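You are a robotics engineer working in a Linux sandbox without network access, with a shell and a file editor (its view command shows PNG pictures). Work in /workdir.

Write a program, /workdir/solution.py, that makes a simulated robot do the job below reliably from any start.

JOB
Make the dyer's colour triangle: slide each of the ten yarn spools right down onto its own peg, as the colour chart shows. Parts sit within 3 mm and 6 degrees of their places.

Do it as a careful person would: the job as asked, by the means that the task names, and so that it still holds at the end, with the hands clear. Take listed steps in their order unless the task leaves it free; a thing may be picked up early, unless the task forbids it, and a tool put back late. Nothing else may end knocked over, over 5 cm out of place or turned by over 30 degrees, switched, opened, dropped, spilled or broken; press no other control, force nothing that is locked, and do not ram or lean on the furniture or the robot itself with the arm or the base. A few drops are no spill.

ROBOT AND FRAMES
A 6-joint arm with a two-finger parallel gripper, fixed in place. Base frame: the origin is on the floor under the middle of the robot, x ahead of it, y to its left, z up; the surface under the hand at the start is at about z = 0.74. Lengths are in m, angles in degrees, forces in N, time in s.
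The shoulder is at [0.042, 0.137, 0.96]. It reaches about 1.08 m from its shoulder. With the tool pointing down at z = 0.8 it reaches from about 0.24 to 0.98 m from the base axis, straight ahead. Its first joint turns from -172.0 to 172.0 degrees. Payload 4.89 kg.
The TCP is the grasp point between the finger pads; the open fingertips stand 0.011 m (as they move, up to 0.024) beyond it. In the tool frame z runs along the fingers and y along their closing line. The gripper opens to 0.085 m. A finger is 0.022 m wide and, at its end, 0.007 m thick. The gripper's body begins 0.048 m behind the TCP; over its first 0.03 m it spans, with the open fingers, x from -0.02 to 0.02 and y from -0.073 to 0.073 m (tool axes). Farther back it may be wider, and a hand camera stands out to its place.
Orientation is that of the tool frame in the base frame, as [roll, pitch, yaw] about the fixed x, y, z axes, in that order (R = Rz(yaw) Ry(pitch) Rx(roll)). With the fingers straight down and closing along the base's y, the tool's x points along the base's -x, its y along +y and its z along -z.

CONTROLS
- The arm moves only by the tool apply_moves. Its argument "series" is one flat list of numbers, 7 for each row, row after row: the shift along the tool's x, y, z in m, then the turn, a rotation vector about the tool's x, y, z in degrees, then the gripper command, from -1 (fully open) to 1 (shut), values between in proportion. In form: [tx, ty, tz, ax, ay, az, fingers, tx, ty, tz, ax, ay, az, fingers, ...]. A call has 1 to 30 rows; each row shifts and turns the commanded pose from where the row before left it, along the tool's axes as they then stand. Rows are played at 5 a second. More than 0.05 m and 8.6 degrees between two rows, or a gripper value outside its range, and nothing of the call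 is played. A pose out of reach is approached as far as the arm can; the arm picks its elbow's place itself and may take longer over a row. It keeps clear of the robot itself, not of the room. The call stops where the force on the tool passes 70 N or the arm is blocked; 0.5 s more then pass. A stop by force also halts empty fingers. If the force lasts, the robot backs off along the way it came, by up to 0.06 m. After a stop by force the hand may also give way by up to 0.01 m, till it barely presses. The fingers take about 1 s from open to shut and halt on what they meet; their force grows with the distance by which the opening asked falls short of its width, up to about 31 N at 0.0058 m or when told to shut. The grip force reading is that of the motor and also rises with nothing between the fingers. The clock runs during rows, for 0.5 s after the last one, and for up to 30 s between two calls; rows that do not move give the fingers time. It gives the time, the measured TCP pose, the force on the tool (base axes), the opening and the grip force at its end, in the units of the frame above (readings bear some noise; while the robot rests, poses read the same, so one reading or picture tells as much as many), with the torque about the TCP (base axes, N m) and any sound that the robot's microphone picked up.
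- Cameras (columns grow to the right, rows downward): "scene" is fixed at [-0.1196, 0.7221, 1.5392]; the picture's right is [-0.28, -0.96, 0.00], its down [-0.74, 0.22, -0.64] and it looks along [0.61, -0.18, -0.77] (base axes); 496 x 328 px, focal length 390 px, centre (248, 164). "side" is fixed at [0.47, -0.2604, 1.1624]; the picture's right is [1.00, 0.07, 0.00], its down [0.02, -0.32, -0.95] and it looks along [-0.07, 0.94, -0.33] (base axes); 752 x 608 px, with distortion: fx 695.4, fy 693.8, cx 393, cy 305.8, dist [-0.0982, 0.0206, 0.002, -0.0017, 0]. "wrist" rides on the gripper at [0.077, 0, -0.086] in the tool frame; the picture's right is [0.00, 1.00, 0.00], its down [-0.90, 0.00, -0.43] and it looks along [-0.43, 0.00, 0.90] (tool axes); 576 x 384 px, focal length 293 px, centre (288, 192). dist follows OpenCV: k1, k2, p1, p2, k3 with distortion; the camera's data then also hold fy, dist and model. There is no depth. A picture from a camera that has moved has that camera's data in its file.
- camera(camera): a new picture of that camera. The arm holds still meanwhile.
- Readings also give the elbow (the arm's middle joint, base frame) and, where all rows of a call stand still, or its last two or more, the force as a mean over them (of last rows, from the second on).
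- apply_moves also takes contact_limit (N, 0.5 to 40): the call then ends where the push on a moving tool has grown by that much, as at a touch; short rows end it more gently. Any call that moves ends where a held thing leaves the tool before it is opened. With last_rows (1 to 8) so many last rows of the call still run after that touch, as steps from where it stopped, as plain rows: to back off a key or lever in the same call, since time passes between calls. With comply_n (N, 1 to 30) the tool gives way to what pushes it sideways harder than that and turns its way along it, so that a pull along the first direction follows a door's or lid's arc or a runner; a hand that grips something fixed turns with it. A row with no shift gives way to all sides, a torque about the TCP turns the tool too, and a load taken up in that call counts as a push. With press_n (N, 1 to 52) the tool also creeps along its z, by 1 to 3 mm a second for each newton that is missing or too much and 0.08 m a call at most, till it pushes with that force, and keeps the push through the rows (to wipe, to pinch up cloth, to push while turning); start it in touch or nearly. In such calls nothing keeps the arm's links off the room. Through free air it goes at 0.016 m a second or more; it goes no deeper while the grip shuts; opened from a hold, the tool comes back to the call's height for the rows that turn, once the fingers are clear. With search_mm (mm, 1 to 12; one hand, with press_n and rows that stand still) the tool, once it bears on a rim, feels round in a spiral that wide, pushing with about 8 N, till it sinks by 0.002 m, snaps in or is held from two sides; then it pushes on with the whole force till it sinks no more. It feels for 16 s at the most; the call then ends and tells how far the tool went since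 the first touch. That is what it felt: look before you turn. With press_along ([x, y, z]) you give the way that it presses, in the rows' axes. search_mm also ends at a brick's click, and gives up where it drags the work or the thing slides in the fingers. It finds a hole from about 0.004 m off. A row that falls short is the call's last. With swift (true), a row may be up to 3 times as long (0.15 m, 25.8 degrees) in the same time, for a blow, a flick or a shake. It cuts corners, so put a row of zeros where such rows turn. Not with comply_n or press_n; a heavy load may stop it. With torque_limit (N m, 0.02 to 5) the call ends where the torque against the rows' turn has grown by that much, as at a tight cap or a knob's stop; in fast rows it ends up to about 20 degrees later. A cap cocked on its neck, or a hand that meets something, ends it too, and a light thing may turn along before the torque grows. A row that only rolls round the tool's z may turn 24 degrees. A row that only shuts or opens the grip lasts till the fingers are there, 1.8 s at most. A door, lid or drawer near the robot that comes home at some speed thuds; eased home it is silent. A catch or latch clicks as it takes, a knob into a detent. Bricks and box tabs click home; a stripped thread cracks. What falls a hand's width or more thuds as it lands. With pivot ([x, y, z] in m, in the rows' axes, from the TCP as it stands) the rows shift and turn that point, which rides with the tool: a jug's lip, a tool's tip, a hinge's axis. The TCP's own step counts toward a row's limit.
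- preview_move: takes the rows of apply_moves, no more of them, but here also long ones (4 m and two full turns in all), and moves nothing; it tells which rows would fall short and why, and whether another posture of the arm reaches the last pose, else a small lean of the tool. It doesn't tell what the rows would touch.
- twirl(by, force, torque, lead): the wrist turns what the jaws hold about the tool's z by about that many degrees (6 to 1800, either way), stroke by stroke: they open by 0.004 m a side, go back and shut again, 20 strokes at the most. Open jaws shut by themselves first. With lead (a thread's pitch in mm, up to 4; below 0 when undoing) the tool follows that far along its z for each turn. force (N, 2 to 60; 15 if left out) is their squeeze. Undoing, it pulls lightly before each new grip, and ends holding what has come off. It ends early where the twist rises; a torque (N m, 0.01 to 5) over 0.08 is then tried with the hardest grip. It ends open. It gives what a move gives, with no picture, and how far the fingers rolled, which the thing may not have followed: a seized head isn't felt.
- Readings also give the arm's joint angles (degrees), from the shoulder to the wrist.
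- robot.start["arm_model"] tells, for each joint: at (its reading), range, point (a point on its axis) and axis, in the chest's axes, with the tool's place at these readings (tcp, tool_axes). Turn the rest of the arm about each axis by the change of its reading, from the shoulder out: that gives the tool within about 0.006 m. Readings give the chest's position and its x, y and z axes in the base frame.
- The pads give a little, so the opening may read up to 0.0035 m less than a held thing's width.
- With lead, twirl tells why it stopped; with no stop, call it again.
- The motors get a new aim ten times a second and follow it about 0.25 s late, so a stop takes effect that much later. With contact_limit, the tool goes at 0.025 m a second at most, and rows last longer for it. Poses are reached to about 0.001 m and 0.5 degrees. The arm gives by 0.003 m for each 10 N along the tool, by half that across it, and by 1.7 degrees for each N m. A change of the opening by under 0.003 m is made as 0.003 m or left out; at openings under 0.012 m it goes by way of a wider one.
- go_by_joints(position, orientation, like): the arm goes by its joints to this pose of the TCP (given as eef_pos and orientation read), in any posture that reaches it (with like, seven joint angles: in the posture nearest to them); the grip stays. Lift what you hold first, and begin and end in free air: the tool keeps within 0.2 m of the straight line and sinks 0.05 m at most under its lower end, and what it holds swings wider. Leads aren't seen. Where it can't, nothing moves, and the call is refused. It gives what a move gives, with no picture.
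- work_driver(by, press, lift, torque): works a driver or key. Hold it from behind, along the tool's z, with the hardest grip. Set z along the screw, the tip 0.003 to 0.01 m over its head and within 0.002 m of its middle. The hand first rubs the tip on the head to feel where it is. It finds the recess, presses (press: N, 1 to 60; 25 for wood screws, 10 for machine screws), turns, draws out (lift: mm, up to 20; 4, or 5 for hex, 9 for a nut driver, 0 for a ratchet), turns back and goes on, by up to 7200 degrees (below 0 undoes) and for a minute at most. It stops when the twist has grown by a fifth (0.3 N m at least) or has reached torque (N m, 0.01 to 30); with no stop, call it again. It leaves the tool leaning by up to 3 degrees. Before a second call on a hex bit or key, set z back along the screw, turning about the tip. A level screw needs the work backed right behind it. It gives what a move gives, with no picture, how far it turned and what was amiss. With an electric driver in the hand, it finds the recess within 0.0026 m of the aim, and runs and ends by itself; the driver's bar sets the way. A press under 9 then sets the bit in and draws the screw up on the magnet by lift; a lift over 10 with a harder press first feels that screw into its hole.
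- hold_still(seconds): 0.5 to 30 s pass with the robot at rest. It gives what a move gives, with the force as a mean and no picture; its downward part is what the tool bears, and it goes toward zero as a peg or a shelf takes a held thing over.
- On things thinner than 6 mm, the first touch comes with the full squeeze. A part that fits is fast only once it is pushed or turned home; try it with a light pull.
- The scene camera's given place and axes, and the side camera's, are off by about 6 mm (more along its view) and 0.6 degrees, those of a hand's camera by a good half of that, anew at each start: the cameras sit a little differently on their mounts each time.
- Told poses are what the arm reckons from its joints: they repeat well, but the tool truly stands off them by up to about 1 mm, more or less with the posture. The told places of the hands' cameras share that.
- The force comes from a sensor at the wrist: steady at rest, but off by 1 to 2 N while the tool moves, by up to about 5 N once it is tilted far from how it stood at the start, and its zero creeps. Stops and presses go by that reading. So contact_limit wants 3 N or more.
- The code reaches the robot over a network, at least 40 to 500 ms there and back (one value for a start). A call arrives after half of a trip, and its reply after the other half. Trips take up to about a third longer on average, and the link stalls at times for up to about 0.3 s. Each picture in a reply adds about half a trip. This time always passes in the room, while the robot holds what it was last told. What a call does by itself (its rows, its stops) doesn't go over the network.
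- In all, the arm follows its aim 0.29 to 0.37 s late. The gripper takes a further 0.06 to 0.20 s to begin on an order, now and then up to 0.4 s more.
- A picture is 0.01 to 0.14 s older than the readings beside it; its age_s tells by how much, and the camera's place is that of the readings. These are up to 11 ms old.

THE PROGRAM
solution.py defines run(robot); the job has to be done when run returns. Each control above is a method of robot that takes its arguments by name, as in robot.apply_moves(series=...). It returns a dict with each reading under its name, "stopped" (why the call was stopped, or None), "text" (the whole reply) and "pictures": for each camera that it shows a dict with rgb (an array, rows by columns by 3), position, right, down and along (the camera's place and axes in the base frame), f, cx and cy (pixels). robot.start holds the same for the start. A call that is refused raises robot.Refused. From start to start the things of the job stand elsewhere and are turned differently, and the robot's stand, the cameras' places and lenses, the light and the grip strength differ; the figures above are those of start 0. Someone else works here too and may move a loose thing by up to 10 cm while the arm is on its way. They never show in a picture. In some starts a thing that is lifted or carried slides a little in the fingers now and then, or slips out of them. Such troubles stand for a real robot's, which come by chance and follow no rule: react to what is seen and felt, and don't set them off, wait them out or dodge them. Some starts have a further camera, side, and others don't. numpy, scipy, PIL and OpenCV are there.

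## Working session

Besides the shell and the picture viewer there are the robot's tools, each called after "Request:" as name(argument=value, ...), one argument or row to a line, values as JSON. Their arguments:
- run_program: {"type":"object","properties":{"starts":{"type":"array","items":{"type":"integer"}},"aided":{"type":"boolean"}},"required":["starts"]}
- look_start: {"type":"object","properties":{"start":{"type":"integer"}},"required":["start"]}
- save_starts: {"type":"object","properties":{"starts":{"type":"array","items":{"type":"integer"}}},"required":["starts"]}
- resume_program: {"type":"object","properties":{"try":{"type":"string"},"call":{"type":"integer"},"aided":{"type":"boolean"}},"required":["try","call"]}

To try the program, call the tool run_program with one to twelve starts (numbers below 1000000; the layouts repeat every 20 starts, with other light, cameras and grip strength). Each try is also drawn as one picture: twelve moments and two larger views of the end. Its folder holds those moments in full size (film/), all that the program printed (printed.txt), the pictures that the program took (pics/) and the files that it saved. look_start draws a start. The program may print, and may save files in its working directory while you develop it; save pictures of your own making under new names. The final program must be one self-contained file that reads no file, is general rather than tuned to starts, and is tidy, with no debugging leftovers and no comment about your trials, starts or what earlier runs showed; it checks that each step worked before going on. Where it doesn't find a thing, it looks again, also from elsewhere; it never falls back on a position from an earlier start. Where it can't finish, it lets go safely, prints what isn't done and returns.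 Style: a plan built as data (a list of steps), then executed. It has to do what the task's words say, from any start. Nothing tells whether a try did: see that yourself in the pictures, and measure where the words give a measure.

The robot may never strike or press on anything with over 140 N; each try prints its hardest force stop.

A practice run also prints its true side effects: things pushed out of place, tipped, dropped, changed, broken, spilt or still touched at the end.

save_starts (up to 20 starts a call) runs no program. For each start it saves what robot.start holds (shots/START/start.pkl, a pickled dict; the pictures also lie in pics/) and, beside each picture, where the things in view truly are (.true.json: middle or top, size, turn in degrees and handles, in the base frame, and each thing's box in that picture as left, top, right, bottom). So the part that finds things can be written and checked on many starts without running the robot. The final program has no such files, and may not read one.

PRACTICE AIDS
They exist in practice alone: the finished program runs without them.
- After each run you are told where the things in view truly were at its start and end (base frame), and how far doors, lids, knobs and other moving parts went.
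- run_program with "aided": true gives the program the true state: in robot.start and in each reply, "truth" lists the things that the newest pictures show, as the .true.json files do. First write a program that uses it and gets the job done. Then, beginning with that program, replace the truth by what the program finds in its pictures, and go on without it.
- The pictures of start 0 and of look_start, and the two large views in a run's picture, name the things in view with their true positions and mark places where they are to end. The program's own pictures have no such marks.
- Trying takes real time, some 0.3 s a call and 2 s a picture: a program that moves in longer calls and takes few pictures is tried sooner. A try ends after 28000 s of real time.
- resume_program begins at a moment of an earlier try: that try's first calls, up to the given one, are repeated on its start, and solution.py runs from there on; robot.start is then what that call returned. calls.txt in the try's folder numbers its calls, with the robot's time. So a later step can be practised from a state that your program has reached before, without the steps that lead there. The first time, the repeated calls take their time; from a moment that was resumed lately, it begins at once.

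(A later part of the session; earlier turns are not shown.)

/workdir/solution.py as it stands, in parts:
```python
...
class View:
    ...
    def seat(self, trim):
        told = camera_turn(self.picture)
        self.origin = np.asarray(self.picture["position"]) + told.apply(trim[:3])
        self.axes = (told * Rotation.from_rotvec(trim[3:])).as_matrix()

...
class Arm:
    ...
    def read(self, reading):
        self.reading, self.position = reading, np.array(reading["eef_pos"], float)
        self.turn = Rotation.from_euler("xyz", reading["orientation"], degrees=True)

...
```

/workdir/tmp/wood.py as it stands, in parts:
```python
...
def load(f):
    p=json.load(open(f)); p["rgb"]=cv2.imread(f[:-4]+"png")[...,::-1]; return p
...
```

Request:
run_program(
  starts=[700000,710101,720202,730303,740404,750505,760606,770707,780808,790909,801010,811113],
)

```text
start 700000: the program ran to its end; ended at 231 s after 202 calls; force stops 0; side effects: none; picture: runs/031_start700000/film.png
truly, at the start (base frame, m): triangle peg board middle [0.501, 0.593, 0.776], turned -45.0 degrees; yellow yarn spool middle [0.665, 0.346, 0.772], turned -3.0 degrees; gold yarn spool middle [0.231, 0.764, 0.772], turned 96.0 degrees; green yarn spool middle [0.703, 0.475, 0.772], turned 65.0 degrees; orange yarn spool middle [0.388, 0.859, 0.772], turned -85.0 degrees; brown yarn spool middle [0.686, 0.537, 0.772], turned 108.0 degrees; teal yarn spool middle [0.352, 0.713, 0.772], turned 133.0 degrees; red yarn spool middle [0.577, 0.383, 0.772], turned 123.0 degrees; pink yarn spool middle [0.336, 0.831, 0.772], turned -114.0 degrees; purple yarn spool middle [0.279, 0.668, 0.772], turned 135.0 degrees; blue yarn spool middle [0.626, 0.449, 0.772],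 turned -149.0 degrees; black work board middle [0.499, 0.59, 0.744], turned -45.0 degrees
truly, at the end (base frame, m): triangle peg board middle [0.501, 0.593, 0.776], turned -45.0 degrees; yellow yarn spool middle [0.562, 0.655, 0.79], turned 19.0 degrees; gold yarn spool middle [0.5, 0.639, 0.79], turned 90.0 degrees; green yarn spool middle [0.546, 0.593, 0.79], turned 79.0 degrees; orange yarn spool middle [0.439, 0.621, 0.79], turned -95.0 degrees; brown yarn spool middle [0.484, 0.576, 0.79], turned 120.0 degrees; teal yarn spool middle [0.529, 0.531, 0.79], turned 115.0 degrees; red yarn spool middle [0.376, 0.605, 0.79], turned 147.0 degrees; pink yarn spool middle [0.422, 0.56, 0.79], turned -129.0 degrees; purple yarn spool middle [0.467, 0.515, 0.79], turned 117.0 degrees; blue yarn spool middle [0.512, 0.47, 0.79], turned -142.0 degrees; black work board middle [0.499, 0.59, 0.744], turned -45.0 degrees; standing colour chart middle [0.689, 0.782, 0.873], turned -45.0 degrees
All ten spools sit on their pegs.

start 710101: the program ran to its end; ended at 228 s after 199 calls; force stops 0; side effects: none; picture: runs/031_start710101/film.png
truly, at the start (base frame, m): triangle peg board middle [0.43, 0.522, 0.776], turned -45.0 degrees; yellow yarn spool middle [0.587, 0.308, 0.772], turned 10.0 degrees; gold yarn spool middle [0.192, 0.664, 0.772], turned 149.0 degrees; green yarn spool middle [0.678, 0.37, 0.772], turned -65.0 degrees; orange yarn spool middle [0.375, 0.707, 0.772], turned -77.0 degrees; brown yarn spool middle [0.622, 0.45, 0.772], turned 174.0 degrees; teal yarn spool middle [0.283, 0.665, 0.772], turned -151.0 degrees; red yarn spool middle [0.506, 0.301, 0.772], turned -40.0 degrees; pink yarn spool middle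 [0.291, 0.78, 0.772], turned -106.0 degrees; purple yarn spool middle [0.209, 0.598, 0.772], turned 135.0 degrees; blue yarn spool middle [0.548, 0.373, 0.772], turned -48.0 degrees
truly, at the end (base frame, m): triangle peg board middle [0.43, 0.522, 0.776], turned -45.0 degrees; yellow yarn spool middle [0.492, 0.584, 0.79], turned 32.0 degrees; gold yarn spool middle [0.43, 0.567, 0.79], turned 127.0 degrees; green yarn spool middle [0.475, 0.522, 0.79], turned -46.0 degrees; orange yarn spool middle [0.368, 0.55, 0.79], turned -83.0 degrees; brown yarn spool middle [0.413, 0.505, 0.79], turned -171.0 degrees; teal yarn spool middle [0.459, 0.46, 0.79], turned -173.0 degrees; red yarn spool middle [0.306, 0.533, 0.79], turned -11.0 degrees; pink yarn spool middle [0.351, 0.489, 0.79], turned -126.0 degrees; purple yarn spool middle [0.397, 0.444, 0.79], turned 113.0 degrees; blue yarn spool middle [0.442, 0.399, 0.79], turned -40.0 degrees; black work board middle [0.428, 0.52, 0.744], turned -45.0 degrees; standing colour chart middle [0.619, 0.71, 0.873], turned -45.0 degrees
place pink: the pink spool was not between the fingers
All ten spools sit on their pegs.

start 720202: the program ran to its end; ended at 217 s after 188 calls; force stops 0; side effects: none; picture: runs/031_start720202/film.png
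truly, at the start (base frame, m): triangle peg board middle [0.623, 0.007, 0.776], turned -90.0 degrees; yellow yarn spool middle [0.588, -0.324, 0.772], turned -41.0 degrees; gold yarn spool middle [0.48, 0.379, 0.763], turned -25.0 degrees; green yarn spool middle [0.675, -0.278, 0.772], turned 26.0 degrees; orange yarn spool middle [0.707, 0.228, 0.772], turned 155.0 degrees; brown yarn spool middle [0.703, -0.202, 0.772], turned -126.0 degrees; teal yarn spool middle [0.619, 0.212, 0.772], turned 164.0 degrees; red yarn spool middle [0.52, -0.203, 0.772], turned -85.0 degrees; pink yarn spool middle [0.699, 0.292, 0.772], turned -163.0 degrees; purple yarn spool middle [0.519, 0.217, 0.772], turned 90.0 degrees; blue yarn spool middle [0.62, -0.198, 0.772], turned -11.0 degrees; black work board middle [0.62, 0.007, 0.744], turned -90.0 degrees; standing colour chart middle [0.896, 0.01, 0.873], turned -90.0 degrees
truly, at the end (base frame, m): triangle peg board middle [0.623, 0.007, 0.776], turned -90.0 degrees; yellow yarn spool middle [0.71, 0.007, 0.79], turned -11.0 degrees; gold yarn spool middle [0.655, 0.039, 0.79], turned -60.0 degrees; green yarn spool middle [0.655, -0.025, 0.79], turned 46.0 degrees; orange yarn spool middle [0.599, 0.071, 0.79], turned 129.0 degrees; brown yarn spool middle [0.599, 0.007, 0.79], turned -108.0 degrees; teal yarn spool middle [0.6, -0.057, 0.79], turned 139.0 degrees; red yarn spool middle [0.544, 0.103, 0.79], turned -53.0 degrees; pink yarn spool middle [0.544, 0.039, 0.79], turned 179.0 degrees; purple yarn spool middle [0.544, -0.025, 0.79], turned 65.0 degrees; blue yarn spool middle [0.544, -0.089, 0.79], turned -3.0 degrees; black work board middle [0.62, 0.007, 0.744], turned -90.0 degrees; standing colour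 chart middle [0.896, 0.01, 0.873], turned -90.0 degrees
All ten spools sit on their pegs.

start 730303: the program ran to its end; ended at 299 s after 210 calls; force stops 0; side effects: none; picture: runs/031_start730303/film.png
truly, at the start (base frame, m): triangle peg board middle [0.624, 0.015, 0.776], turned -90.0 degrees; yellow yarn spool middle [0.566, -0.255, 0.772], turned 64.0 degrees; gold yarn spool middle [0.541, 0.394, 0.756], turned 179.0 degrees; green yarn spool middle [0.692, -0.264, 0.772], turned 38.0 degrees; orange yarn spool middle [0.715, 0.222, 0.772], turned -143.0 degrees; brown yarn spool middle [0.712, -0.194, 0.772], turned 42.0 degrees; teal yarn spool middle [0.597, 0.214, 0.772], turned -19.0 degrees; red yarn spool middle [0.52, -0.195, 0.772], turned -85.0 degrees; pink yarn spool middle [0.64, 0.3, 0.772], turned -51.0 degrees; purple yarn spool middle [0.52, 0.225, 0.772], turned 90.0 degrees; blue yarn spool middle [0.605, -0.173, 0.772], turned -158.0 degrees; black work board middle [0.62, 0.015, 0.744], turned -90.0 degrees; standing colour chart middle [0.89, 0.015, 0.873], turned -90.0 degrees
truly, at the end (base frame, m): triangle peg board middle [0.624, 0.015, 0.776], turned -90.0 degrees; yellow yarn spool middle [0.711, 0.015, 0.79], turned 89.0 degrees; gold yarn spool middle [0.655, 0.047, 0.79], turned 58.0 degrees; green yarn spool middle [0.656, -0.017, 0.79], turned 58.0 degrees; orange yarn spool middle [0.6, 0.079, 0.79], turned -152.0 degrees; brown yarn spool middle [0.6, 0.015, 0.79], turned 71.0 degrees; teal yarn spool middle [0.6, -0.048, 0.79], turned -43.0 degrees; red yarn spool middle [0.545, 0.111, 0.79], turned -53.0 degrees; pink yarn spool middle [0.545, 0.047, 0.79], turned -71.0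 degrees; purple yarn spool middle [0.545, -0.017, 0.79], turned 65.0 degrees; blue yarn spool middle [0.545, -0.081, 0.79], turned -151.0 degrees; black work board middle [0.62, 0.015, 0.744], turned -90.0 degrees; standing colour chart middle [0.89, 0.015, 0.873], turned -90.0 degrees
All ten spools sit on their pegs.

start 740404: the program ran to its end; ended at 257 s after 196 calls; force stops 0; side effects: none; picture: runs/031_start740404/film.png
truly, at the start (base frame, m): triangle peg board middle [0.489, 0.443, 0.776], turned -124.0 degrees; yellow yarn spool middle [0.665, 0.205, 0.772], turned -3.0 degrees; gold yarn spool middle [0.231, 0.598, 0.772], turned 85.0 degrees; green yarn spool middle [0.704, 0.269, 0.772], turned -116.0 degrees; orange yarn spool middle [0.415, 0.692, 0.772], turned 78.0 degrees; brown yarn spool middle [0.757, 0.387, 0.772], turned 20.0 degrees; teal yarn spool middle [0.354, 0.594, 0.772], turned -151.0 degrees; red yarn spool middle [0.576, 0.23, 0.772], turned -40.0 degrees; pink yarn spool middle [0.354, 0.726, 0.772], turned -15.0 degrees; purple yarn spool middle [0.279, 0.527, 0.772], turned 135.0 degrees; blue yarn spool middle [0.626, 0.284, 0.772], turned 147.0 degrees
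truly, at the end (base frame, m): triangle peg board middle [0.489, 0.443, 0.776], turned -124.0 degrees; yellow yarn spool middle [0.561, 0.394, 0.79], turned 15.0 degrees; gold yarn spool middle [0.534, 0.452, 0.79], turned 56.0 degrees; green yarn spool middle [0.497, 0.399, 0.79], turned -105.0 degrees; orange yarn spool middle [0.506, 0.51, 0.79], turned 64.0 degrees; brown yarn spool middle [0.47, 0.456, 0.79], turned 38.0 degrees; teal yarn spool middle [0.434, 0.404, 0.79], turned -167.0 degrees; red yarn spool middle [0.478, 0.567, 0.79], turned -12.0 degrees; pink yarn spool middle [0.442, 0.514, 0.79], turned -29.0 degrees; purple yarn spool middle [0.405, 0.462, 0.79], turned 121.0 degrees; blue yarn spool middle [0.37, 0.409, 0.79], turned 170.0 degrees; black work board middle [0.499, 0.449, 0.744], turned -45.0 degrees; standing colour chart middle [0.687, 0.648, 0.873], turned -44.0 degrees
All ten spools sit on their pegs.

start 750505: the program ran to its end; ended at 269 s after 196 calls; force stops 0; side effects: none; picture: runs/031_start750505/film.png
truly, at the start (base frame, m): triangle peg board middle [0.623, 0.215, 0.776], turned -90.0 degrees; yellow yarn spool middle [0.589, -0.109, 0.772], turned 69.0 degrees; gold yarn spool middle [0.565, 0.505, 0.772], turned 127.0 degrees; green yarn spool middle [0.661, -0.067, 0.772], turned 105.0 degrees; orange yarn spool middle [0.715, 0.385, 0.772], turned -122.0 degrees; brown yarn spool middle [0.717, 0.009, 0.772], turned 94.0 degrees; teal yarn spool middle [0.62, 0.42, 0.772], turned 164.0 degrees; red yarn spool middle [0.539, 0.023, 0.772], turned -68.0 degrees; pink yarn spool middle [0.705, 0.481, 0.772], turned -79.0 degrees; purple yarn spool middle [0.531, 0.414, 0.772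], turned -91.0 degrees; blue yarn spool middle [0.62, 0.01, 0.772], turned -11.0 degrees; blue tie-dyed t-shirt middle [0.622, -0.354, 0.772], its own corners (two of the hem, then the upper outer ends) [[0.701, -0.349, 0.741], [0.629, -0.358, 0.741], [0.573, -0.256, 0.741], [0.677, -0.431, 0.741]], the middle of its top edge [0.538, -0.332, 0.745], 20% lying open
truly, at the end (base frame, m): triangle peg board middle [0.624, 0.215, 0.776], turned -90.0 degrees; yellow yarn spool middle [0.71, 0.215, 0.79], turned 96.0 degrees; gold yarn spool middle [0.655, 0.247, 0.79], turned 106.0 degrees; green yarn spool middle [0.654, 0.183, 0.79], turned 126.0 degrees; orange yarn spool middle [0.6, 0.279, 0.79], turned -119.0 degrees; brown yarn spool middle [0.6, 0.215, 0.79], turned 113.0 degrees; teal yarn spool middle [0.6, 0.151, 0.79], turned 144.0 degrees; red yarn spool middle [0.544, 0.311, 0.79], turned -42.0 degrees; pink yarn spool middle [0.544, 0.247, 0.79], turned -88.0 degrees; purple yarn spool middle [0.544, 0.183, 0.79], turned -111.0 degrees; blue yarn spool middle [0.544, 0.119, 0.79], turned 1.0 degrees; black work board middle [0.62, 0.215, 0.744], turned -90.0 degrees; standing colour chart middle [0.89, 0.215, 0.873], turned -90.0 degrees
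All ten spools sit on their pegs.

start 760606: the program ran to its end; ended at 244 s after 199 calls; force stops 0; side effects: none; picture: runs/031_start760606/film.png
truly, at the start (base frame, m): triangle peg board middle [0.501, 0.522, 0.776], turned -45.0 degrees; yellow yarn spool middle [0.665, 0.276, 0.772], turned -3.0 degrees; gold yarn spool middle [0.221, 0.713, 0.772], turned -125.0 degrees; green yarn spool middle [0.723, 0.369, 0.772], turned -174.0 degrees; orange yarn spool middle [0.428, 0.704, 0.772], turned 48.0 degrees; brown yarn spool middle [0.686, 0.467, 0.772], turned 108.0 degrees; teal yarn spool middle [0.354, 0.665, 0.772], turned -151.0 degrees; red yarn spool middle [0.576, 0.301, 0.772], turned -40.0 degrees; pink yarn spool middle [0.383, 0.774, 0.772], turned -130.0 degrees; purple yarn spool middle [0.295, 0.588, 0.772], turned -124.0 degrees; blue yarn spool middle [0.643, 0.339, 0.772], turned -69.0 degrees; black work board middle [0.499, 0.52, 0.744], turned -45.0 degrees
truly, at the end (base frame, m): triangle peg board middle [0.501, 0.522, 0.776], turned -45.0 degrees; yellow yarn spool middle [0.562, 0.583, 0.79], turned 20.0 degrees; gold yarn spool middle [0.5, 0.567, 0.79], turned -149.0 degrees; green yarn spool middle [0.545, 0.522, 0.79], turned -157.0 degrees; orange yarn spool middle [0.438, 0.551, 0.79], turned 41.0 degrees; brown yarn spool middle [0.484, 0.506, 0.79], turned 120.0 degrees; teal yarn spool middle [0.529, 0.461, 0.79], turned -175.0 degrees; red yarn spool middle [0.376, 0.534, 0.79], turned -13.0 degrees; pink yarn spool middle [0.422, 0.489, 0.79], turned -144.0 degrees; purple yarn spool middle [0.468, 0.444, 0.79], turned -144.0 degrees; blue yarn spool middle [0.513, 0.399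, 0.79], turned -59.0 degrees; black work board middle [0.499, 0.52, 0.744], turned -45.0 degrees; standing colour chart middle [0.689, 0.71, 0.873], turned -45.0 degrees
place teal: the teal spool was not between the fingers
All ten spools sit on their pegs.

start 770707: the program ran to its end; ended at 237 s after 189 calls; force stops 0; side effects: none; picture: runs/031_start770707/film.png
truly, at the start (base frame, m): triangle peg board middle [0.536, 0.416, 0.776], turned -45.0 degrees; yellow yarn spool middle [0.7, 0.17, 0.772], turned -3.0 degrees; gold yarn spool middle [0.255, 0.598, 0.772], turned 146.0 degrees; green yarn spool middle [0.749, 0.234, 0.772], turned -152.0 degrees; orange yarn spool middle [0.481, 0.601, 0.772], turned -77.0 degrees; brown yarn spool middle [0.747, 0.356, 0.772], turned 126.0 degrees; teal yarn spool middle [0.356, 0.552, 0.772], turned -111.0 degrees; red yarn spool middle [0.612, 0.194, 0.772], turned -40.0 degrees; pink yarn spool middle [0.445, 0.67, 0.772], turned 131.0 degrees; purple yarn spool middle [0.315, 0.491, 0.772], turned 135.0 degrees; blue yarn spool middle [0.679, 0.269, 0.772], turned 34.0 degrees
truly, at the end (base frame, m): triangle peg board middle [0.537, 0.416, 0.776], turned -45.0 degrees; yellow yarn spool middle [0.598, 0.478, 0.79], turned 22.0 degrees; gold yarn spool middle [0.536, 0.46, 0.79], turned 119.0 degrees; green yarn spool middle [0.582, 0.415, 0.79], turned -134.0 degrees; orange yarn spool middle [0.475, 0.444, 0.79], turned -85.0 degrees; brown yarn spool middle [0.52, 0.399, 0.79], turned 138.0 degrees; teal yarn spool middle [0.565, 0.354, 0.79], turned -136.0 degrees; red yarn spool middle [0.413, 0.428, 0.79], turned -12.0 degrees; pink yarn spool middle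 [0.458, 0.382, 0.79], turned 114.0 degrees; purple yarn spool middle [0.503, 0.337, 0.79], turned 111.0 degrees; blue yarn spool middle [0.549, 0.292, 0.79], turned 41.0 degrees; black work board middle [0.534, 0.414, 0.744], turned -45.0 degrees; standing colour chart middle [0.738, 0.599, 0.873], turned -46.0 degrees
All ten spools sit on their pegs.

start 780808: the program ran to its end; ended at 227 s after 190 calls; force stops 0; side effects: none; picture: runs/031_start780808/film.png
truly, at the start (base frame, m): triangle peg board middle [0.466, 0.487, 0.776], turned -45.0 degrees; yellow yarn spool middle [0.623, 0.265, 0.772], turned -39.0 degrees; gold yarn spool middle [0.211, 0.659, 0.772], turned 7.0 degrees; green yarn spool middle [0.704, 0.322, 0.772], turned 71.0 degrees; orange yarn spool middle [0.407, 0.699, 0.772], turned -24.0 degrees; brown yarn spool middle [0.651, 0.431, 0.772], turned 108.0 degrees; teal yarn spool middle [0.294, 0.619, 0.772], turned 60.0 degrees; red yarn spool middle [0.541, 0.265, 0.772], turned -40.0 degrees; pink yarn spool middle [0.33, 0.767, 0.772], turned 127.0 degrees; purple yarn spool middle [0.248, 0.579, 0.772], turned -130.0 degrees; blue yarn spool middle [0.608, 0.339, 0.772], turned 34.0 degrees; blue tie-dyed t-shirt middle [0.867, 0.083, 0.772], its own corners (two of the hem, then the upper outer ends) [[0.92, 0.142, 0.741], [0.875, 0.085, 0.741], [0.763, 0.118, 0.741], [0.96, 0.068, 0.741]], the middle of its top edge [0.792, 0.04, 0.745], 20% lying open; black work board middle [0.463, 0.484, 0.744], turned -45.0 degrees
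truly, at the end (base frame, m): triangle peg board middle [0.466, 0.488, 0.776], turned -45.0 degrees; yellow yarn spool middle [0.528, 0.549, 0.79], turned -16.0 degrees; gold yarn spool middle [0.466, 0.533, 0.79], turned -23.0 degrees; green yarn spool middle [0.511, 0.487, 0.79], turned 90.0 degrees; orange yarn spool middle [0.404, 0.516, 0.79], turned -32.0 degrees; brown yarn spool middle [0.449, 0.471, 0.79], turned 121.0 degrees; teal yarn spool middle [0.494, 0.426, 0.79], turned 37.0 degrees; red yarn spool middle [0.342, 0.499, 0.79], turned -11.0 degrees; pink yarn spool middle [0.387, 0.454, 0.79], turned 110.0 degrees; purple yarn spool middle [0.432, 0.409, 0.79], turned -154.0 degrees; blue yarn spool middle [0.478, 0.364, 0.79], turned 41.0 degrees; black work board middle [0.463, 0.484, 0.744], turned -45.0 degrees; standing colour chart middle [0.654, 0.675, 0.873], turned -45.0 degrees
All ten spools sit on their pegs.

start 790909: the program ran to its end; ended at 233 s after 190 calls; force stops 0; side effects: none; picture: runs/031_start790909/film.png
truly, at the start (base frame, m): triangle peg board middle [0.466, 0.487, 0.776], turned -45.0 degrees; yellow yarn spool middle [0.629, 0.24, 0.772], turned -3.0 degrees; gold yarn spool middle [0.219, 0.651, 0.772], turned 172.0 degrees; green yarn spool middle [0.704, 0.322, 0.772], turned 71.0 degrees; orange yarn spool middle [0.386, 0.701, 0.772], turned -137.0 degrees; brown yarn spool middle [0.68, 0.376, 0.772], turned -148.0 degrees; teal yarn spool middle [0.318, 0.629, 0.772], turned -151.0 degrees; red yarn spool middle [0.568, 0.269, 0.772], turned -111.0 degrees; pink yarn spool middle [0.336, 0.732, 0.772], turned -161.0 degrees; purple yarn spool middle [0.244, 0.562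, 0.772], turned 135.0 degrees; blue yarn spool middle [0.608, 0.339, 0.772], turned 34.0 degrees; black work board middle [0.463, 0.484, 0.744], turned -45.0 degrees
truly, at the end (base frame, m): triangle peg board middle [0.466, 0.487, 0.776], turned -45.0 degrees; yellow yarn spool middle [0.528, 0.548, 0.79], turned 23.0 degrees; gold yarn spool middle [0.466, 0.532, 0.79], turned 155.0 degrees; green yarn spool middle [0.511, 0.487, 0.79], turned 60.0 degrees; orange yarn spool middle [0.404, 0.515, 0.79], turned -101.0 degrees; brown yarn spool middle [0.45, 0.47, 0.79], turned -131.0 degrees; teal yarn spool middle [0.495, 0.425, 0.79], turned -174.0 degrees; red yarn spool middle [0.343, 0.499, 0.79], turned -94.0 degrees; pink yarn spool middle [0.388, 0.454, 0.79], turned -176.0 degrees; purple yarn spool middle [0.433, 0.409, 0.79], turned 112.0 degrees; blue yarn spool middle [0.479, 0.363, 0.79], turned 41.0 degrees; black work board middle [0.463, 0.484, 0.744], turned -45.0 degrees; standing colour chart middle [0.654, 0.675, 0.873], turned -45.0 degrees
All ten spools sit on their pegs.

start 801010: the program ran to its end; ended at 221 s after 197 calls; force stops 0; side effects: none; picture: runs/031_start801010/film.png
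truly, at the start (base frame, m): triangle peg board middle [0.624, 0.015, 0.776], turned -90.0 degrees; yellow yarn spool middle [0.575, -0.277, 0.772], turned -67.0 degrees; gold yarn spool middle [0.516, 0.433, 0.763], turned 51.0 degrees; green yarn spool middle [0.675, -0.27, 0.772], turned 26.0 degrees; orange yarn spool middle [0.704, 0.228, 0.772], turned 56.0 degrees; brown yarn spool middle [0.715, -0.155, 0.772], turned 63.0 degrees; teal yarn spool middle [0.62, 0.22, 0.772], turned 164.0 degrees; red yarn spool middle [0.523, -0.178, 0.772], turned 111.0 degrees; pink yarn spool middle [0.675, 0.3, 0.772], turned -159.0 degrees; purple yarn spool middle [0.52, 0.225, 0.772], turned 90.0 degrees; blue yarn spool middle [0.649, -0.186, 0.772], turned 71.0 degrees
truly, at the end (base frame, m): triangle peg board middle [0.624, 0.015, 0.776], turned -90.0 degrees; yellow yarn spool middle [0.71, 0.015, 0.79], turned -40.0 degrees; gold yarn spool middle [0.654, 0.047, 0.79], turned 14.0 degrees; green yarn spool middle [0.655, -0.017, 0.79], turned 46.0 degrees; orange yarn spool middle [0.6, 0.079, 0.79], turned 45.0 degrees; brown yarn spool middle [0.6, 0.015, 0.79], turned 76.0 degrees; teal yarn spool middle [0.6, -0.049, 0.79], turned 140.0 degrees; red yarn spool middle [0.543, 0.111, 0.79], turned 142.0 degrees; pink yarn spool middle [0.544, 0.048, 0.79], turned -178.0 degrees; purple yarn spool middle [0.543, -0.017, 0.79], turned 65.0 degrees; blue yarn spool middle [0.544, -0.081, 0.79], turned 79.0 degrees; black work board middle [0.62, 0.015, 0.744], turned -90.0 degrees; standing colour chart middle [0.89, 0.015, 0.873], turned -90.0 degrees
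All ten spools sit on their pegs.

start 811113: the program ran to its end; ended at 276 s after 210 calls; force stops 0; side effects: none; picture: runs/031_start811113/film.png
truly, at the start (base frame, m): triangle peg board middle [0.624, 0.215, 0.776], turned -90.0 degrees; yellow yarn spool middle [0.586, -0.119, 0.772], turned -144.0 degrees; gold yarn spool middle [0.565, 0.594, 0.756], turned 178.0 degrees; green yarn spool middle [0.675, -0.07, 0.772], turned 26.0 degrees; orange yarn spool middle [0.715, 0.385, 0.772], turned -122.0 degrees; brown yarn spool middle [0.715, -0.011, 0.772], turned -155.0 degrees; teal yarn spool middle [0.614, 0.44, 0.772], turned -165.0 degrees; red yarn spool middle [0.54, 0.021, 0.772], turned 71.0 degrees; pink yarn spool middle [0.702, 0.506, 0.772], turned 180.0 degrees; purple yarn spool middle [0.52, 0.425, 0.772], turned 90.0 degrees; blue yarn spool middle [0.62, 0.01, 0.772], turned -11.0 degrees; black work board middle [0.62, 0.215, 0.744], turned -90.0 degrees
truly, at the end (base frame, m): triangle peg board middle [0.624, 0.215, 0.776], turned -90.0 degrees; yellow yarn spool middle [0.711, 0.216, 0.79], turned -115.0 degrees; gold yarn spool middle [0.656, 0.247, 0.79], turned 131.0 degrees; green yarn spool middle [0.656, 0.183, 0.79], turned 48.0 degrees; orange yarn spool middle [0.6, 0.28, 0.79], turned -125.0 degrees; brown yarn spool middle [0.6, 0.215, 0.79], turned -134.0 degrees; teal yarn spool middle [0.6, 0.152, 0.79], turned 173.0 degrees; red yarn spool middle [0.545, 0.311, 0.79], turned 99.0 degrees; pink yarn spool middle [0.545, 0.247, 0.79], turned 169.0 degrees; purple yarn spool middle [0.545, 0.184, 0.79], turned 69.0 degrees; blue yarn spool middle [0.545, 0.119, 0.79], turned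 19.0 degrees; black work board middle [0.62, 0.215, 0.744], turned -90.0 degrees; standing colour chart middle [0.89, 0.215, 0.873], turned -90.0 degrees
All ten spools sit on their pegs.
```

Request:
run_program(
  starts=[900011,910112,920214,930315,940416,950517,960618,970719],
)

```text
start 900011: the program ran to its end; ended at 214 s after 189 calls; force stops 0; side effects: none; picture: runs/032_start900011/film.png
truly, at the start (base frame, m): triangle peg board middle [0.536, 0.487, 0.776], turned -45.0 degrees; yellow yarn spool middle [0.7, 0.24, 0.772], turned -3.0 degrees; gold yarn spool middle [0.167, 0.711, 0.763], turned -98.0 degrees; green yarn spool middle [0.774, 0.322, 0.772], turned 71.0 degrees; orange yarn spool middle [0.481, 0.672, 0.772], turned -77.0 degrees; brown yarn spool middle [0.738, 0.393, 0.772], turned 38.0 degrees; teal yarn spool middle [0.389, 0.629, 0.772], turned -151.0 degrees; red yarn spool middle [0.612, 0.265, 0.772], turned -40.0 degrees; pink yarn spool middle [0.342, 0.708, 0.772], turned 0.0 degrees; purple yarn spool middle [0.327, 0.542, 0.772], turned -49.0 degrees; blue yarn spool middle [0.663, 0.337, 0.772], turned 0.0 degrees
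truly, at the end (base frame, m): triangle peg board middle [0.536, 0.487, 0.776], turned -45.0 degrees; yellow yarn spool middle [0.597, 0.549, 0.79], turned 20.0 degrees; gold yarn spool middle [0.535, 0.532, 0.79], turned -131.0 degrees; green yarn spool middle [0.58, 0.487, 0.79], turned 89.0 degrees; orange yarn spool middle [0.473, 0.515, 0.79], turned -84.0 degrees; brown yarn spool middle [0.518, 0.47, 0.79], turned 52.0 degrees; teal yarn spool middle [0.564, 0.425, 0.79], turned -173.0 degrees; red yarn spool middle [0.411, 0.498, 0.79], turned -24.0 degrees; pink yarn spool middle [0.456, 0.453, 0.79], turned -19.0 degrees; purple yarn spool middle [0.502, 0.408, 0.79], turned -53.0 degrees; blue yarn spool middle [0.547, 0.363, 0.79], turned 6.0 degrees; black work board middle [0.534, 0.484, 0.744], turned -45.0 degrees; standing colour chart middle [0.725, 0.675, 0.873], turned -45.0 degrees
All ten spools sit on their pegs.

start 910112: the program ran to its end; ended at 261 s after 190 calls; force stops 0; side effects: none; picture: runs/032_start910112/film.png
truly, at the start (base frame, m): triangle peg board middle [0.623, 0.015, 0.776], turned -90.0 degrees; yellow yarn spool middle [0.565, -0.275, 0.772], turned -48.0 degrees; gold yarn spool middle [0.551, 0.33, 0.772], turned -144.0 degrees; green yarn spool middle [0.699, -0.277, 0.772], turned -158.0 degrees; orange yarn spool middle [0.722, 0.243, 0.772], turned -76.0 degrees; brown yarn spool middle [0.715, -0.155, 0.772], turned 63.0 degrees; teal yarn spool middle [0.615, 0.235, 0.772], turned 83.0 degrees; red yarn spool middle [0.536, -0.188, 0.772], turned -152.0 degrees; pink yarn spool middle [0.649, 0.306, 0.772], turned -15.0 degrees; purple yarn spool middle [0.52, 0.225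, 0.772], turned 90.0 degrees; blue yarn spool middle [0.62, -0.19, 0.772], turned -11.0 degrees; black work board middle [0.62, 0.015, 0.744], turned -90.0 degrees
truly, at the end (base frame, m): triangle peg board middle [0.624, 0.015, 0.776], turned -90.0 degrees; yellow yarn spool middle [0.711, 0.015, 0.79], turned -35.0 degrees; gold yarn spool middle [0.655, 0.047, 0.79], turned -172.0 degrees; green yarn spool middle [0.655, -0.017, 0.79], turned -138.0 degrees; orange yarn spool middle [0.6, 0.079, 0.79], turned -87.0 degrees; brown yarn spool middle [0.6, 0.015, 0.79], turned 76.0 degrees; teal yarn spool middle [0.6, -0.049, 0.79], turned 58.0 degrees; red yarn spool middle [0.544, 0.111, 0.79], turned -121.0 degrees; pink yarn spool middle [0.544, 0.047, 0.79], turned -34.0 degrees; purple yarn spool middle [0.544, -0.017, 0.79], turned 65.0 degrees; blue yarn spool middle [0.544, -0.081, 0.79], turned -3.0 degrees; black work board middle [0.62, 0.015, 0.744], turned -90.0 degrees; standing colour chart middle [0.89, 0.015, 0.873], turned -90.0 degrees
All ten spools sit on their pegs.

start 920214: the program ran to its end; ended at 299 s after 202 calls; force stops 0; side effects: none; picture: runs/032_start920214/film.png
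truly, at the start (base frame, m): triangle peg board middle [0.536, 0.558, 0.776], turned -45.0 degrees; yellow yarn spool middle [0.713, 0.323, 0.772], turned -70.0 degrees; gold yarn spool middle [0.27, 0.728, 0.772], turned 36.0 degrees; green yarn spool middle [0.752, 0.371, 0.772], turned -4.0 degrees; orange yarn spool middle [0.438, 0.759, 0.772], turned -53.0 degrees; brown yarn spool middle [0.738, 0.484, 0.772], turned 82.0 degrees; teal yarn spool middle [0.37, 0.692, 0.772], turned 5.0 degrees; red yarn spool middle [0.612, 0.336, 0.772], turned -40.0 degrees; pink yarn spool middle [0.354, 0.764, 0.772], turned 69.0 degrees; purple yarn spool middle [0.315, 0.633, 0.772], turned 135.0 degrees; blue yarn spool middle [0.679, 0.41, 0.772], turned 34.0 degrees; black work board middle [0.534, 0.555, 0.744], turned -45.0 degrees
truly, at the end (base frame, m): triangle peg board middle [0.537, 0.557, 0.776], turned -45.0 degrees; yellow yarn spool middle [0.598, 0.618, 0.79], turned -48.0 degrees; gold yarn spool middle [0.536, 0.601, 0.79], turned 14.0 degrees; green yarn spool middle [0.582, 0.556, 0.79], turned 14.0 degrees; orange yarn spool middle [0.474, 0.586, 0.79], turned -61.0 degrees; brown yarn spool middle [0.52, 0.54, 0.79], turned 95.0 degrees; teal yarn spool middle [0.565, 0.495, 0.79], turned -13.0 degrees; red yarn spool middle [0.413, 0.568, 0.79], turned -15.0 degrees; pink yarn spool middle [0.458, 0.523, 0.79], turned 52.0 degrees; purple yarn spool middle [0.503, 0.478, 0.79], turned 115.0 degrees; blue yarn spool middle [0.548, 0.433, 0.79], turned 41.0 degrees; black work board middle [0.534, 0.555, 0.744], turned -45.0 degrees; standing colour chart middle [0.725, 0.746, 0.873], turned -45.0 degrees
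place teal: the teal spool was not between the fingers
All ten spools sit on their pegs.

start 930315: the program ran to its end; ended at 265 s after 188 calls; force stops 0; side effects: none; picture: runs/032_start930315/film.png
truly, at the start (base frame, m): triangle peg board middle [0.624, -0.035, 0.776], turned -90.0 degrees; yellow yarn spool middle [0.554, -0.305, 0.772], turned -158.0 degrees; gold yarn spool middle [0.494, 0.362, 0.763], turned 157.0 degrees; green yarn spool middle [0.675, -0.32, 0.772], turned 26.0 degrees; orange yarn spool middle [0.702, 0.161, 0.772], turned 70.0 degrees; brown yarn spool middle [0.693, -0.23, 0.772], turned -150.0 degrees; teal yarn spool middle [0.62, 0.17, 0.772], turned 164.0 degrees; red yarn spool middle [0.52, -0.245, 0.772], turned -85.0 degrees; pink yarn spool middle [0.734, 0.231, 0.772], turned 120.0 degrees; purple yarn spool middle [0.52, 0.175, 0.772], turned 90.0 degrees; blue yarn spool middle [0.62, -0.24, 0.772], turned -11.0 degrees; black work board middle [0.62, -0.035, 0.744], turned -90.0 degrees
truly, at the end (base frame, m): triangle peg board middle [0.624, -0.035, 0.776], turned -90.0 degrees; yellow yarn spool middle [0.71, -0.035, 0.79], turned -132.0 degrees; gold yarn spool middle [0.655, -0.003, 0.79], turned 120.0 degrees; green yarn spool middle [0.655, -0.068, 0.79], turned 46.0 degrees; orange yarn spool middle [0.6, 0.029, 0.79], turned 73.0 degrees; brown yarn spool middle [0.6, -0.035, 0.79], turned -135.0 degrees; teal yarn spool middle [0.6, -0.099, 0.79], turned 138.0 degrees; red yarn spool middle [0.544, 0.061, 0.79], turned -53.0 degrees; pink yarn spool middle [0.544, -0.003, 0.79], turned 102.0 degrees; purple yarn spool middle [0.544, -0.067, 0.79], turned 65.0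 degrees; blue yarn spool middle [0.545, -0.131, 0.79], turned -4.0 degrees; black work board middle [0.62, -0.035, 0.744], turned -90.0 degrees; standing colour chart middle [0.895, -0.052, 0.873], turned -90.0 degrees
All ten spools sit on their pegs.

start 940416: the program ran to its end; ended at 241 s after 189 calls; force stops 0; side effects: none; picture: runs/032_start940416/film.png
truly, at the start (base frame, m): triangle peg board middle [0.572, 0.451, 0.776], turned -45.0 degrees; yellow yarn spool middle [0.727, 0.221, 0.772], turned -92.0 degrees; gold yarn spool middle [0.301, 0.631, 0.772], turned -40.0 degrees; green yarn spool middle [0.81, 0.286, 0.772], turned 71.0 degrees; orange yarn spool middle [0.478, 0.639, 0.772], turned 162.0 degrees; brown yarn spool middle [0.757, 0.396, 0.772], turned 108.0 degrees; teal yarn spool middle [0.4, 0.602, 0.772], turned -31.0 degrees; red yarn spool middle [0.647, 0.23, 0.772], turned -40.0 degrees; pink yarn spool middle [0.465, 0.711, 0.772], turned 173.0 degrees; purple yarn spool middle [0.35, 0.527, 0.772], turned 135.0 degrees; blue yarn spool middle [0.74, 0.322, 0.772], turned -11.0 degrees; black work board middle [0.569, 0.449, 0.744], turned -45.0 degrees
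truly, at the end (base frame, m): triangle peg board middle [0.571, 0.452, 0.776], turned -45.0 degrees; yellow yarn spool middle [0.632, 0.513, 0.79], turned -70.0 degrees; gold yarn spool middle [0.57, 0.496, 0.79], turned -66.0 degrees; green yarn spool middle [0.616, 0.451, 0.79], turned 88.0 degrees; orange yarn spool middle [0.508, 0.479, 0.79], turned 152.0 degrees; brown yarn spool middle [0.554, 0.434, 0.79], turned 118.0 degrees; teal yarn spool middle [0.599, 0.389, 0.79], turned -54.0 degrees; red yarn spool middle [0.447, 0.462, 0.79], turned -14.0 degrees; pink yarn spool middle [0.492, 0.418, 0.79], turned 156.0 degrees; purple yarn spool middle [0.538, 0.373, 0.79], turned 113.0 degrees; blue yarn spool middle [0.583, 0.328, 0.79], turned -6.0 degrees; black work board middle [0.569, 0.449, 0.744], turned -45.0 degrees; standing colour chart middle [0.76, 0.64, 0.873], turned -45.0 degrees
All ten spools sit on their pegs.

start 950517: the program ran to its end; ended at 228 s after 189 calls; force stops 0; side effects: none; picture: runs/032_start950517/film.png
truly, at the start (base frame, m): triangle peg board middle [0.572, 0.381, 0.776], turned -45.0 degrees; yellow yarn spool middle [0.735, 0.134, 0.772], turned -3.0 degrees; gold yarn spool middle [0.3, 0.529, 0.772], turned 120.0 degrees; green yarn spool middle [0.78, 0.206, 0.772], turned -123.0 degrees; orange yarn spool middle [0.505, 0.594, 0.772], turned 141.0 degrees; brown yarn spool middle [0.782, 0.331, 0.772], turned -124.0 degrees; teal yarn spool middle [0.408, 0.491, 0.772], turned -73.0 degrees; red yarn spool middle [0.647, 0.159, 0.772], turned -40.0 degrees; pink yarn spool middle [0.372, 0.602, 0.772], turned 156.0 degrees; purple yarn spool middle [0.35, 0.456, 0.772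], turned 135.0 degrees; blue yarn spool middle [0.711, 0.218, 0.772], turned 84.0 degrees; black work board middle [0.569, 0.378, 0.744], turned -45.0 degrees
truly, at the end (base frame, m): triangle peg board middle [0.572, 0.381, 0.776], turned -45.0 degrees; yellow yarn spool middle [0.634, 0.442, 0.79], turned 22.0 degrees; gold yarn spool middle [0.572, 0.426, 0.79], turned 97.0 degrees; green yarn spool middle [0.617, 0.38, 0.79], turned -106.0 degrees; orange yarn spool middle [0.51, 0.409, 0.79], turned 130.0 degrees; brown yarn spool middle [0.556, 0.364, 0.79], turned -113.0 degrees; teal yarn spool middle [0.601, 0.318, 0.79], turned -94.0 degrees; red yarn spool middle [0.449, 0.392, 0.79], turned -13.0 degrees; pink yarn spool middle [0.494, 0.347, 0.79], turned 133.0 degrees; purple yarn spool middle [0.539, 0.302, 0.79], turned 112.0 degrees; blue yarn spool middle [0.584, 0.257, 0.79], turned 91.0 degrees; black work board middle [0.569, 0.378, 0.744], turned -45.0 degrees; standing colour chart middle [0.76, 0.569, 0.873], turned -45.0 degrees
All ten spools sit on their pegs.

start 960618: the program ran to its end; ended at 263 s after 188 calls; force stops 0; side effects: none; picture: runs/032_start960618/film.png
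truly, at the start (base frame, m): triangle peg board middle [0.501, 0.522, 0.776], turned -45.0 degrees; yellow yarn spool middle [0.668, 0.305, 0.772], turned 146.0 degrees; gold yarn spool middle [0.226, 0.707, 0.772], turned -59.0 degrees; green yarn spool middle [0.739, 0.357, 0.772], turned 71.0 degrees; orange yarn spool middle [0.445, 0.707, 0.772], turned -77.0 degrees; brown yarn spool middle [0.731, 0.447, 0.772], turned 123.0 degrees; teal yarn spool middle [0.368, 0.643, 0.772], turned -131.0 degrees; red yarn spool middle [0.576, 0.301, 0.772], turned -40.0 degrees; pink yarn spool middle [0.402, 0.746, 0.772], turned 106.0 degrees; purple yarn spool middle [0.279, 0.598, 0.772], turned 135.0 degrees; blue yarn spool middle [0.629, 0.367, 0.772], turned -122.0 degrees; blue tie-dyed t-shirt middle [0.902, 0.118, 0.772], its own corners (two of the hem, then the upper outer ends) [[0.955, 0.178, 0.741], [0.91, 0.121, 0.741], [0.798, 0.153, 0.741], [0.995, 0.103, 0.741]], the middle of its top edge [0.827, 0.075, 0.745], 20% lying open
truly, at the end (base frame, m): triangle peg board middle [0.501, 0.522, 0.776], turned -45.0 degrees; yellow yarn spool middle [0.562, 0.584, 0.79], turned 167.0 degrees; gold yarn spool middle [0.501, 0.567, 0.79], turned -83.0 degrees; green yarn spool middle [0.546, 0.522, 0.79], turned 89.0 degrees; orange yarn spool middle [0.439, 0.551, 0.79], turned -113.0 degrees; brown yarn spool middle [0.484, 0.506, 0.79], turned 138.0 degrees; teal yarn spool middle [0.529, 0.46, 0.79], turned -150.0 degrees; red yarn spool middle [0.376, 0.534, 0.79], turned -13.0 degrees; pink yarn spool middle [0.422, 0.489, 0.79], turned 94.0 degrees; purple yarn spool middle [0.467, 0.444, 0.79], turned 114.0 degrees; blue yarn spool middle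 [0.513, 0.398, 0.79], turned -114.0 degrees; black work board middle [0.499, 0.52, 0.744], turned -45.0 degrees; standing colour chart middle [0.703, 0.706, 0.873], turned -45.0 degrees
All ten spools sit on their pegs.

start 970719: the program ran to its end; ended at 206 s after 190 calls; force stops 0; side effects: none; picture: runs/032_start970719/film.png
truly, at the start (base frame, m): triangle peg board middle [0.536, 0.558, 0.776], turned -45.0 degrees; yellow yarn spool middle [0.742, 0.31, 0.772], turned 140.0 degrees; gold yarn spool middle [0.29, 0.721, 0.772], turned 172.0 degrees; green yarn spool middle [0.75, 0.444, 0.772], turned -85.0 degrees; orange yarn spool middle [0.434, 0.817, 0.772], turned -79.0 degrees; brown yarn spool middle [0.721, 0.502, 0.772], turned 108.0 degrees; teal yarn spool middle [0.389, 0.7, 0.772], turned -151.0 degrees; red yarn spool middle [0.612, 0.336, 0.772], turned -40.0 degrees; pink yarn spool middle [0.371, 0.795, 0.772], turned -114.0 degrees; purple yarn spool middle [0.316, 0.651, 0.772], turned -19.0 degrees; blue yarn spool middle [0.668, 0.429, 0.772], turned 114.0 degrees; black work board middle [0.534, 0.555, 0.744], turned -45.0 degrees
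truly, at the end (base frame, m): triangle peg board middle [0.536, 0.558, 0.776], turned -45.0 degrees; yellow yarn spool middle [0.597, 0.618, 0.79], turned 163.0 degrees; gold yarn spool middle [0.535, 0.602, 0.79], turned 153.0 degrees; green yarn spool middle [0.581, 0.557, 0.79], turned -101.0 degrees; orange yarn spool middle [0.474, 0.585, 0.79], turned -90.0 degrees; brown yarn spool middle [0.519, 0.54, 0.79], turned 119.0 degrees; teal yarn spool middle [0.564, 0.495, 0.79], turned -171.0 degrees; red yarn spool middle [0.411, 0.569, 0.79], turned -15.0 degrees; pink yarn spool middle [0.457, 0.523, 0.79], turned -130.0 degrees; purple yarn spool middle [0.502, 0.478, 0.79], turned -39.0 degrees; blue yarn spool middle [0.547, 0.433, 0.79], turned 120.0 degrees; black work board middle [0.534, 0.555, 0.744], turned -45.0 degrees; standing colour chart middle [0.725, 0.746, 0.873], turned -45.0 degrees
All ten spools sit on their pegs.
```

```bash
cd /workdir && cmp solution.py runs/032_start970719/solution.py && cmp solution.py runs/031_start700000/solution.py && echo same file && python3 - <<'EOF'
import re,json,glob,cv2,numpy as np
s=open('tmp/verify2.py').read()
new='''E={700000:"501 593 -45|562 655|500 639|546 593|439 621|484 576|529 531|376 605|422 560|467 515|512 470",
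710101:"430 522 -45|492 584|430 567|475 522|368 550|413 505|459 460|306 533|351 489|397 444|442 399",
720202:"623 7 -90|710 7|655 39|655 -25|599 71|599 7|600 -57|544 103|544 39|544 -25|544 -89",
730303:"624 15 -90|711 15|655 47|656 -17|600 79|600 15|600 -48|545 111|545 47|545 -17|545 -81",
740404:"489 443 -124|561 394|534 452|497 399|506 510|470 456|434 404|478 567|442 514|405 462|370 409",
750505:"624 215 -90|710 215|655 247|654 183|600 279|600 215|600 151|544 311|544 247|544 183|544 119",
760606:"501 522 -45|562 583|500 567|545 522|438 551|484 506|529 461|376 534|422 489|468 444|513 399",
770707:"537 416 -45|598 478|536 460|582 415|475 444|520 399|565 354|413 428|458 382|503 337|549 292",
780808:"466 488 -45|528 549|466 533|511 487|404 516|449 471|494 426|342 499|387 454|432 409|478 364",
790909:"466 487 -45|528 548|466 532|511 487|404 515|450 470|495 425|343 499|388 454|433 409|479 363",
801010:"624 15 -90|710 15|654 47|655 -17|600 79|600 15|600 -49|543 111|544 48|543 -17|544 -81",
811113:"624 215 -90|711 216|656 247|656 183|600 280|600 215|600 152|545 311|545 247|545 184|545 119",
900011:"536 487 -45|597 549|535 532|580 487|473 515|518 470|564 425|411 498|456 453|502 408|547 363",
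910112:"624 15 -90|711 15|655 47|655 -17|600 79|600 15|600 -49|544 111|544 47|544 -17|544 -81",
920214:"537 557 -45|598 618|536 601|582 556|474 586|520 540|565 495|413 568|458 523|503 478|548 433",
930315:"624 -35 -90|710 -35|655 -3|655 -68|600 29|600 -35|600 -99|544 61|544 -3|544 -67|545 -131",
940416:"571 452 -45|632 513|570 496|616 451|508 479|554 434|599 389|447 462|492 418|538 373|583 328",
950517:"572 381 -45|634 442|572 426|617 380|510 409|556 364|601 318|449 392|494 347|539 302|584 257",
960618:"501 522 -45|562 584|501 567|546 522|439 551|484 506|529 460|376 534|422 489|467 444|513 398",
970719:"536 558 -45|597 618|535 602|581 557|474 585|519 540|564 495|411 569|457 523|502 478|547 433"}
mid='''
exec(re.sub(r'E=\{.*\}\nmid=',lambda m:new,s,flags=re.S))
rows=[]
for d in ("031_start710101","031_start760606","032_start920214"):
    fs=sorted(glob.glob(f'runs/{d}/pics/*_wrist.json')); z=[json.load(open(f))['position'][2] for f in fs]
    k=next(k for k in range(8,len(z)) if z[k]>1.2 and z[k-1]<.96)
    r=[]
    for f in fs[k-2:k+2]:
        p=cv2.resize(cv2.imread(f[:-4]+'png'),(384,256)); cv2.putText(p,d[9:]+' '+f.split('/')[-1][:3],(4,16),0,.55,(0,255,255),2); r.append(p)
    rows.append(np.hstack(r))
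cv2.imwrite('tmp/missed3.png',np.vstack(rows))
EOF
```

```text
same file
700000 worst offset mm 1.4
710101 worst offset mm 1.4
720202 worst offset mm 1.4
730303 worst offset mm 1.1
740404 worst offset mm 1.5
750505 worst offset mm 1.1
760606 worst offset mm 1.5
770707 worst offset mm 0.9
780808 worst offset mm 0.9
790909 worst offset mm 1.6
801010 worst offset mm 1.2
811113 worst offset mm 1.3
900011 worst offset mm 1.0
910112 worst offset mm 0.5
920214 worst offset mm 1.1
930315 worst offset mm 1.0
940416 worst offset mm 1.5
950517 worst offset mm 1.4
960618 worst offset mm 1.2
970719 worst offset mm 1.2
```

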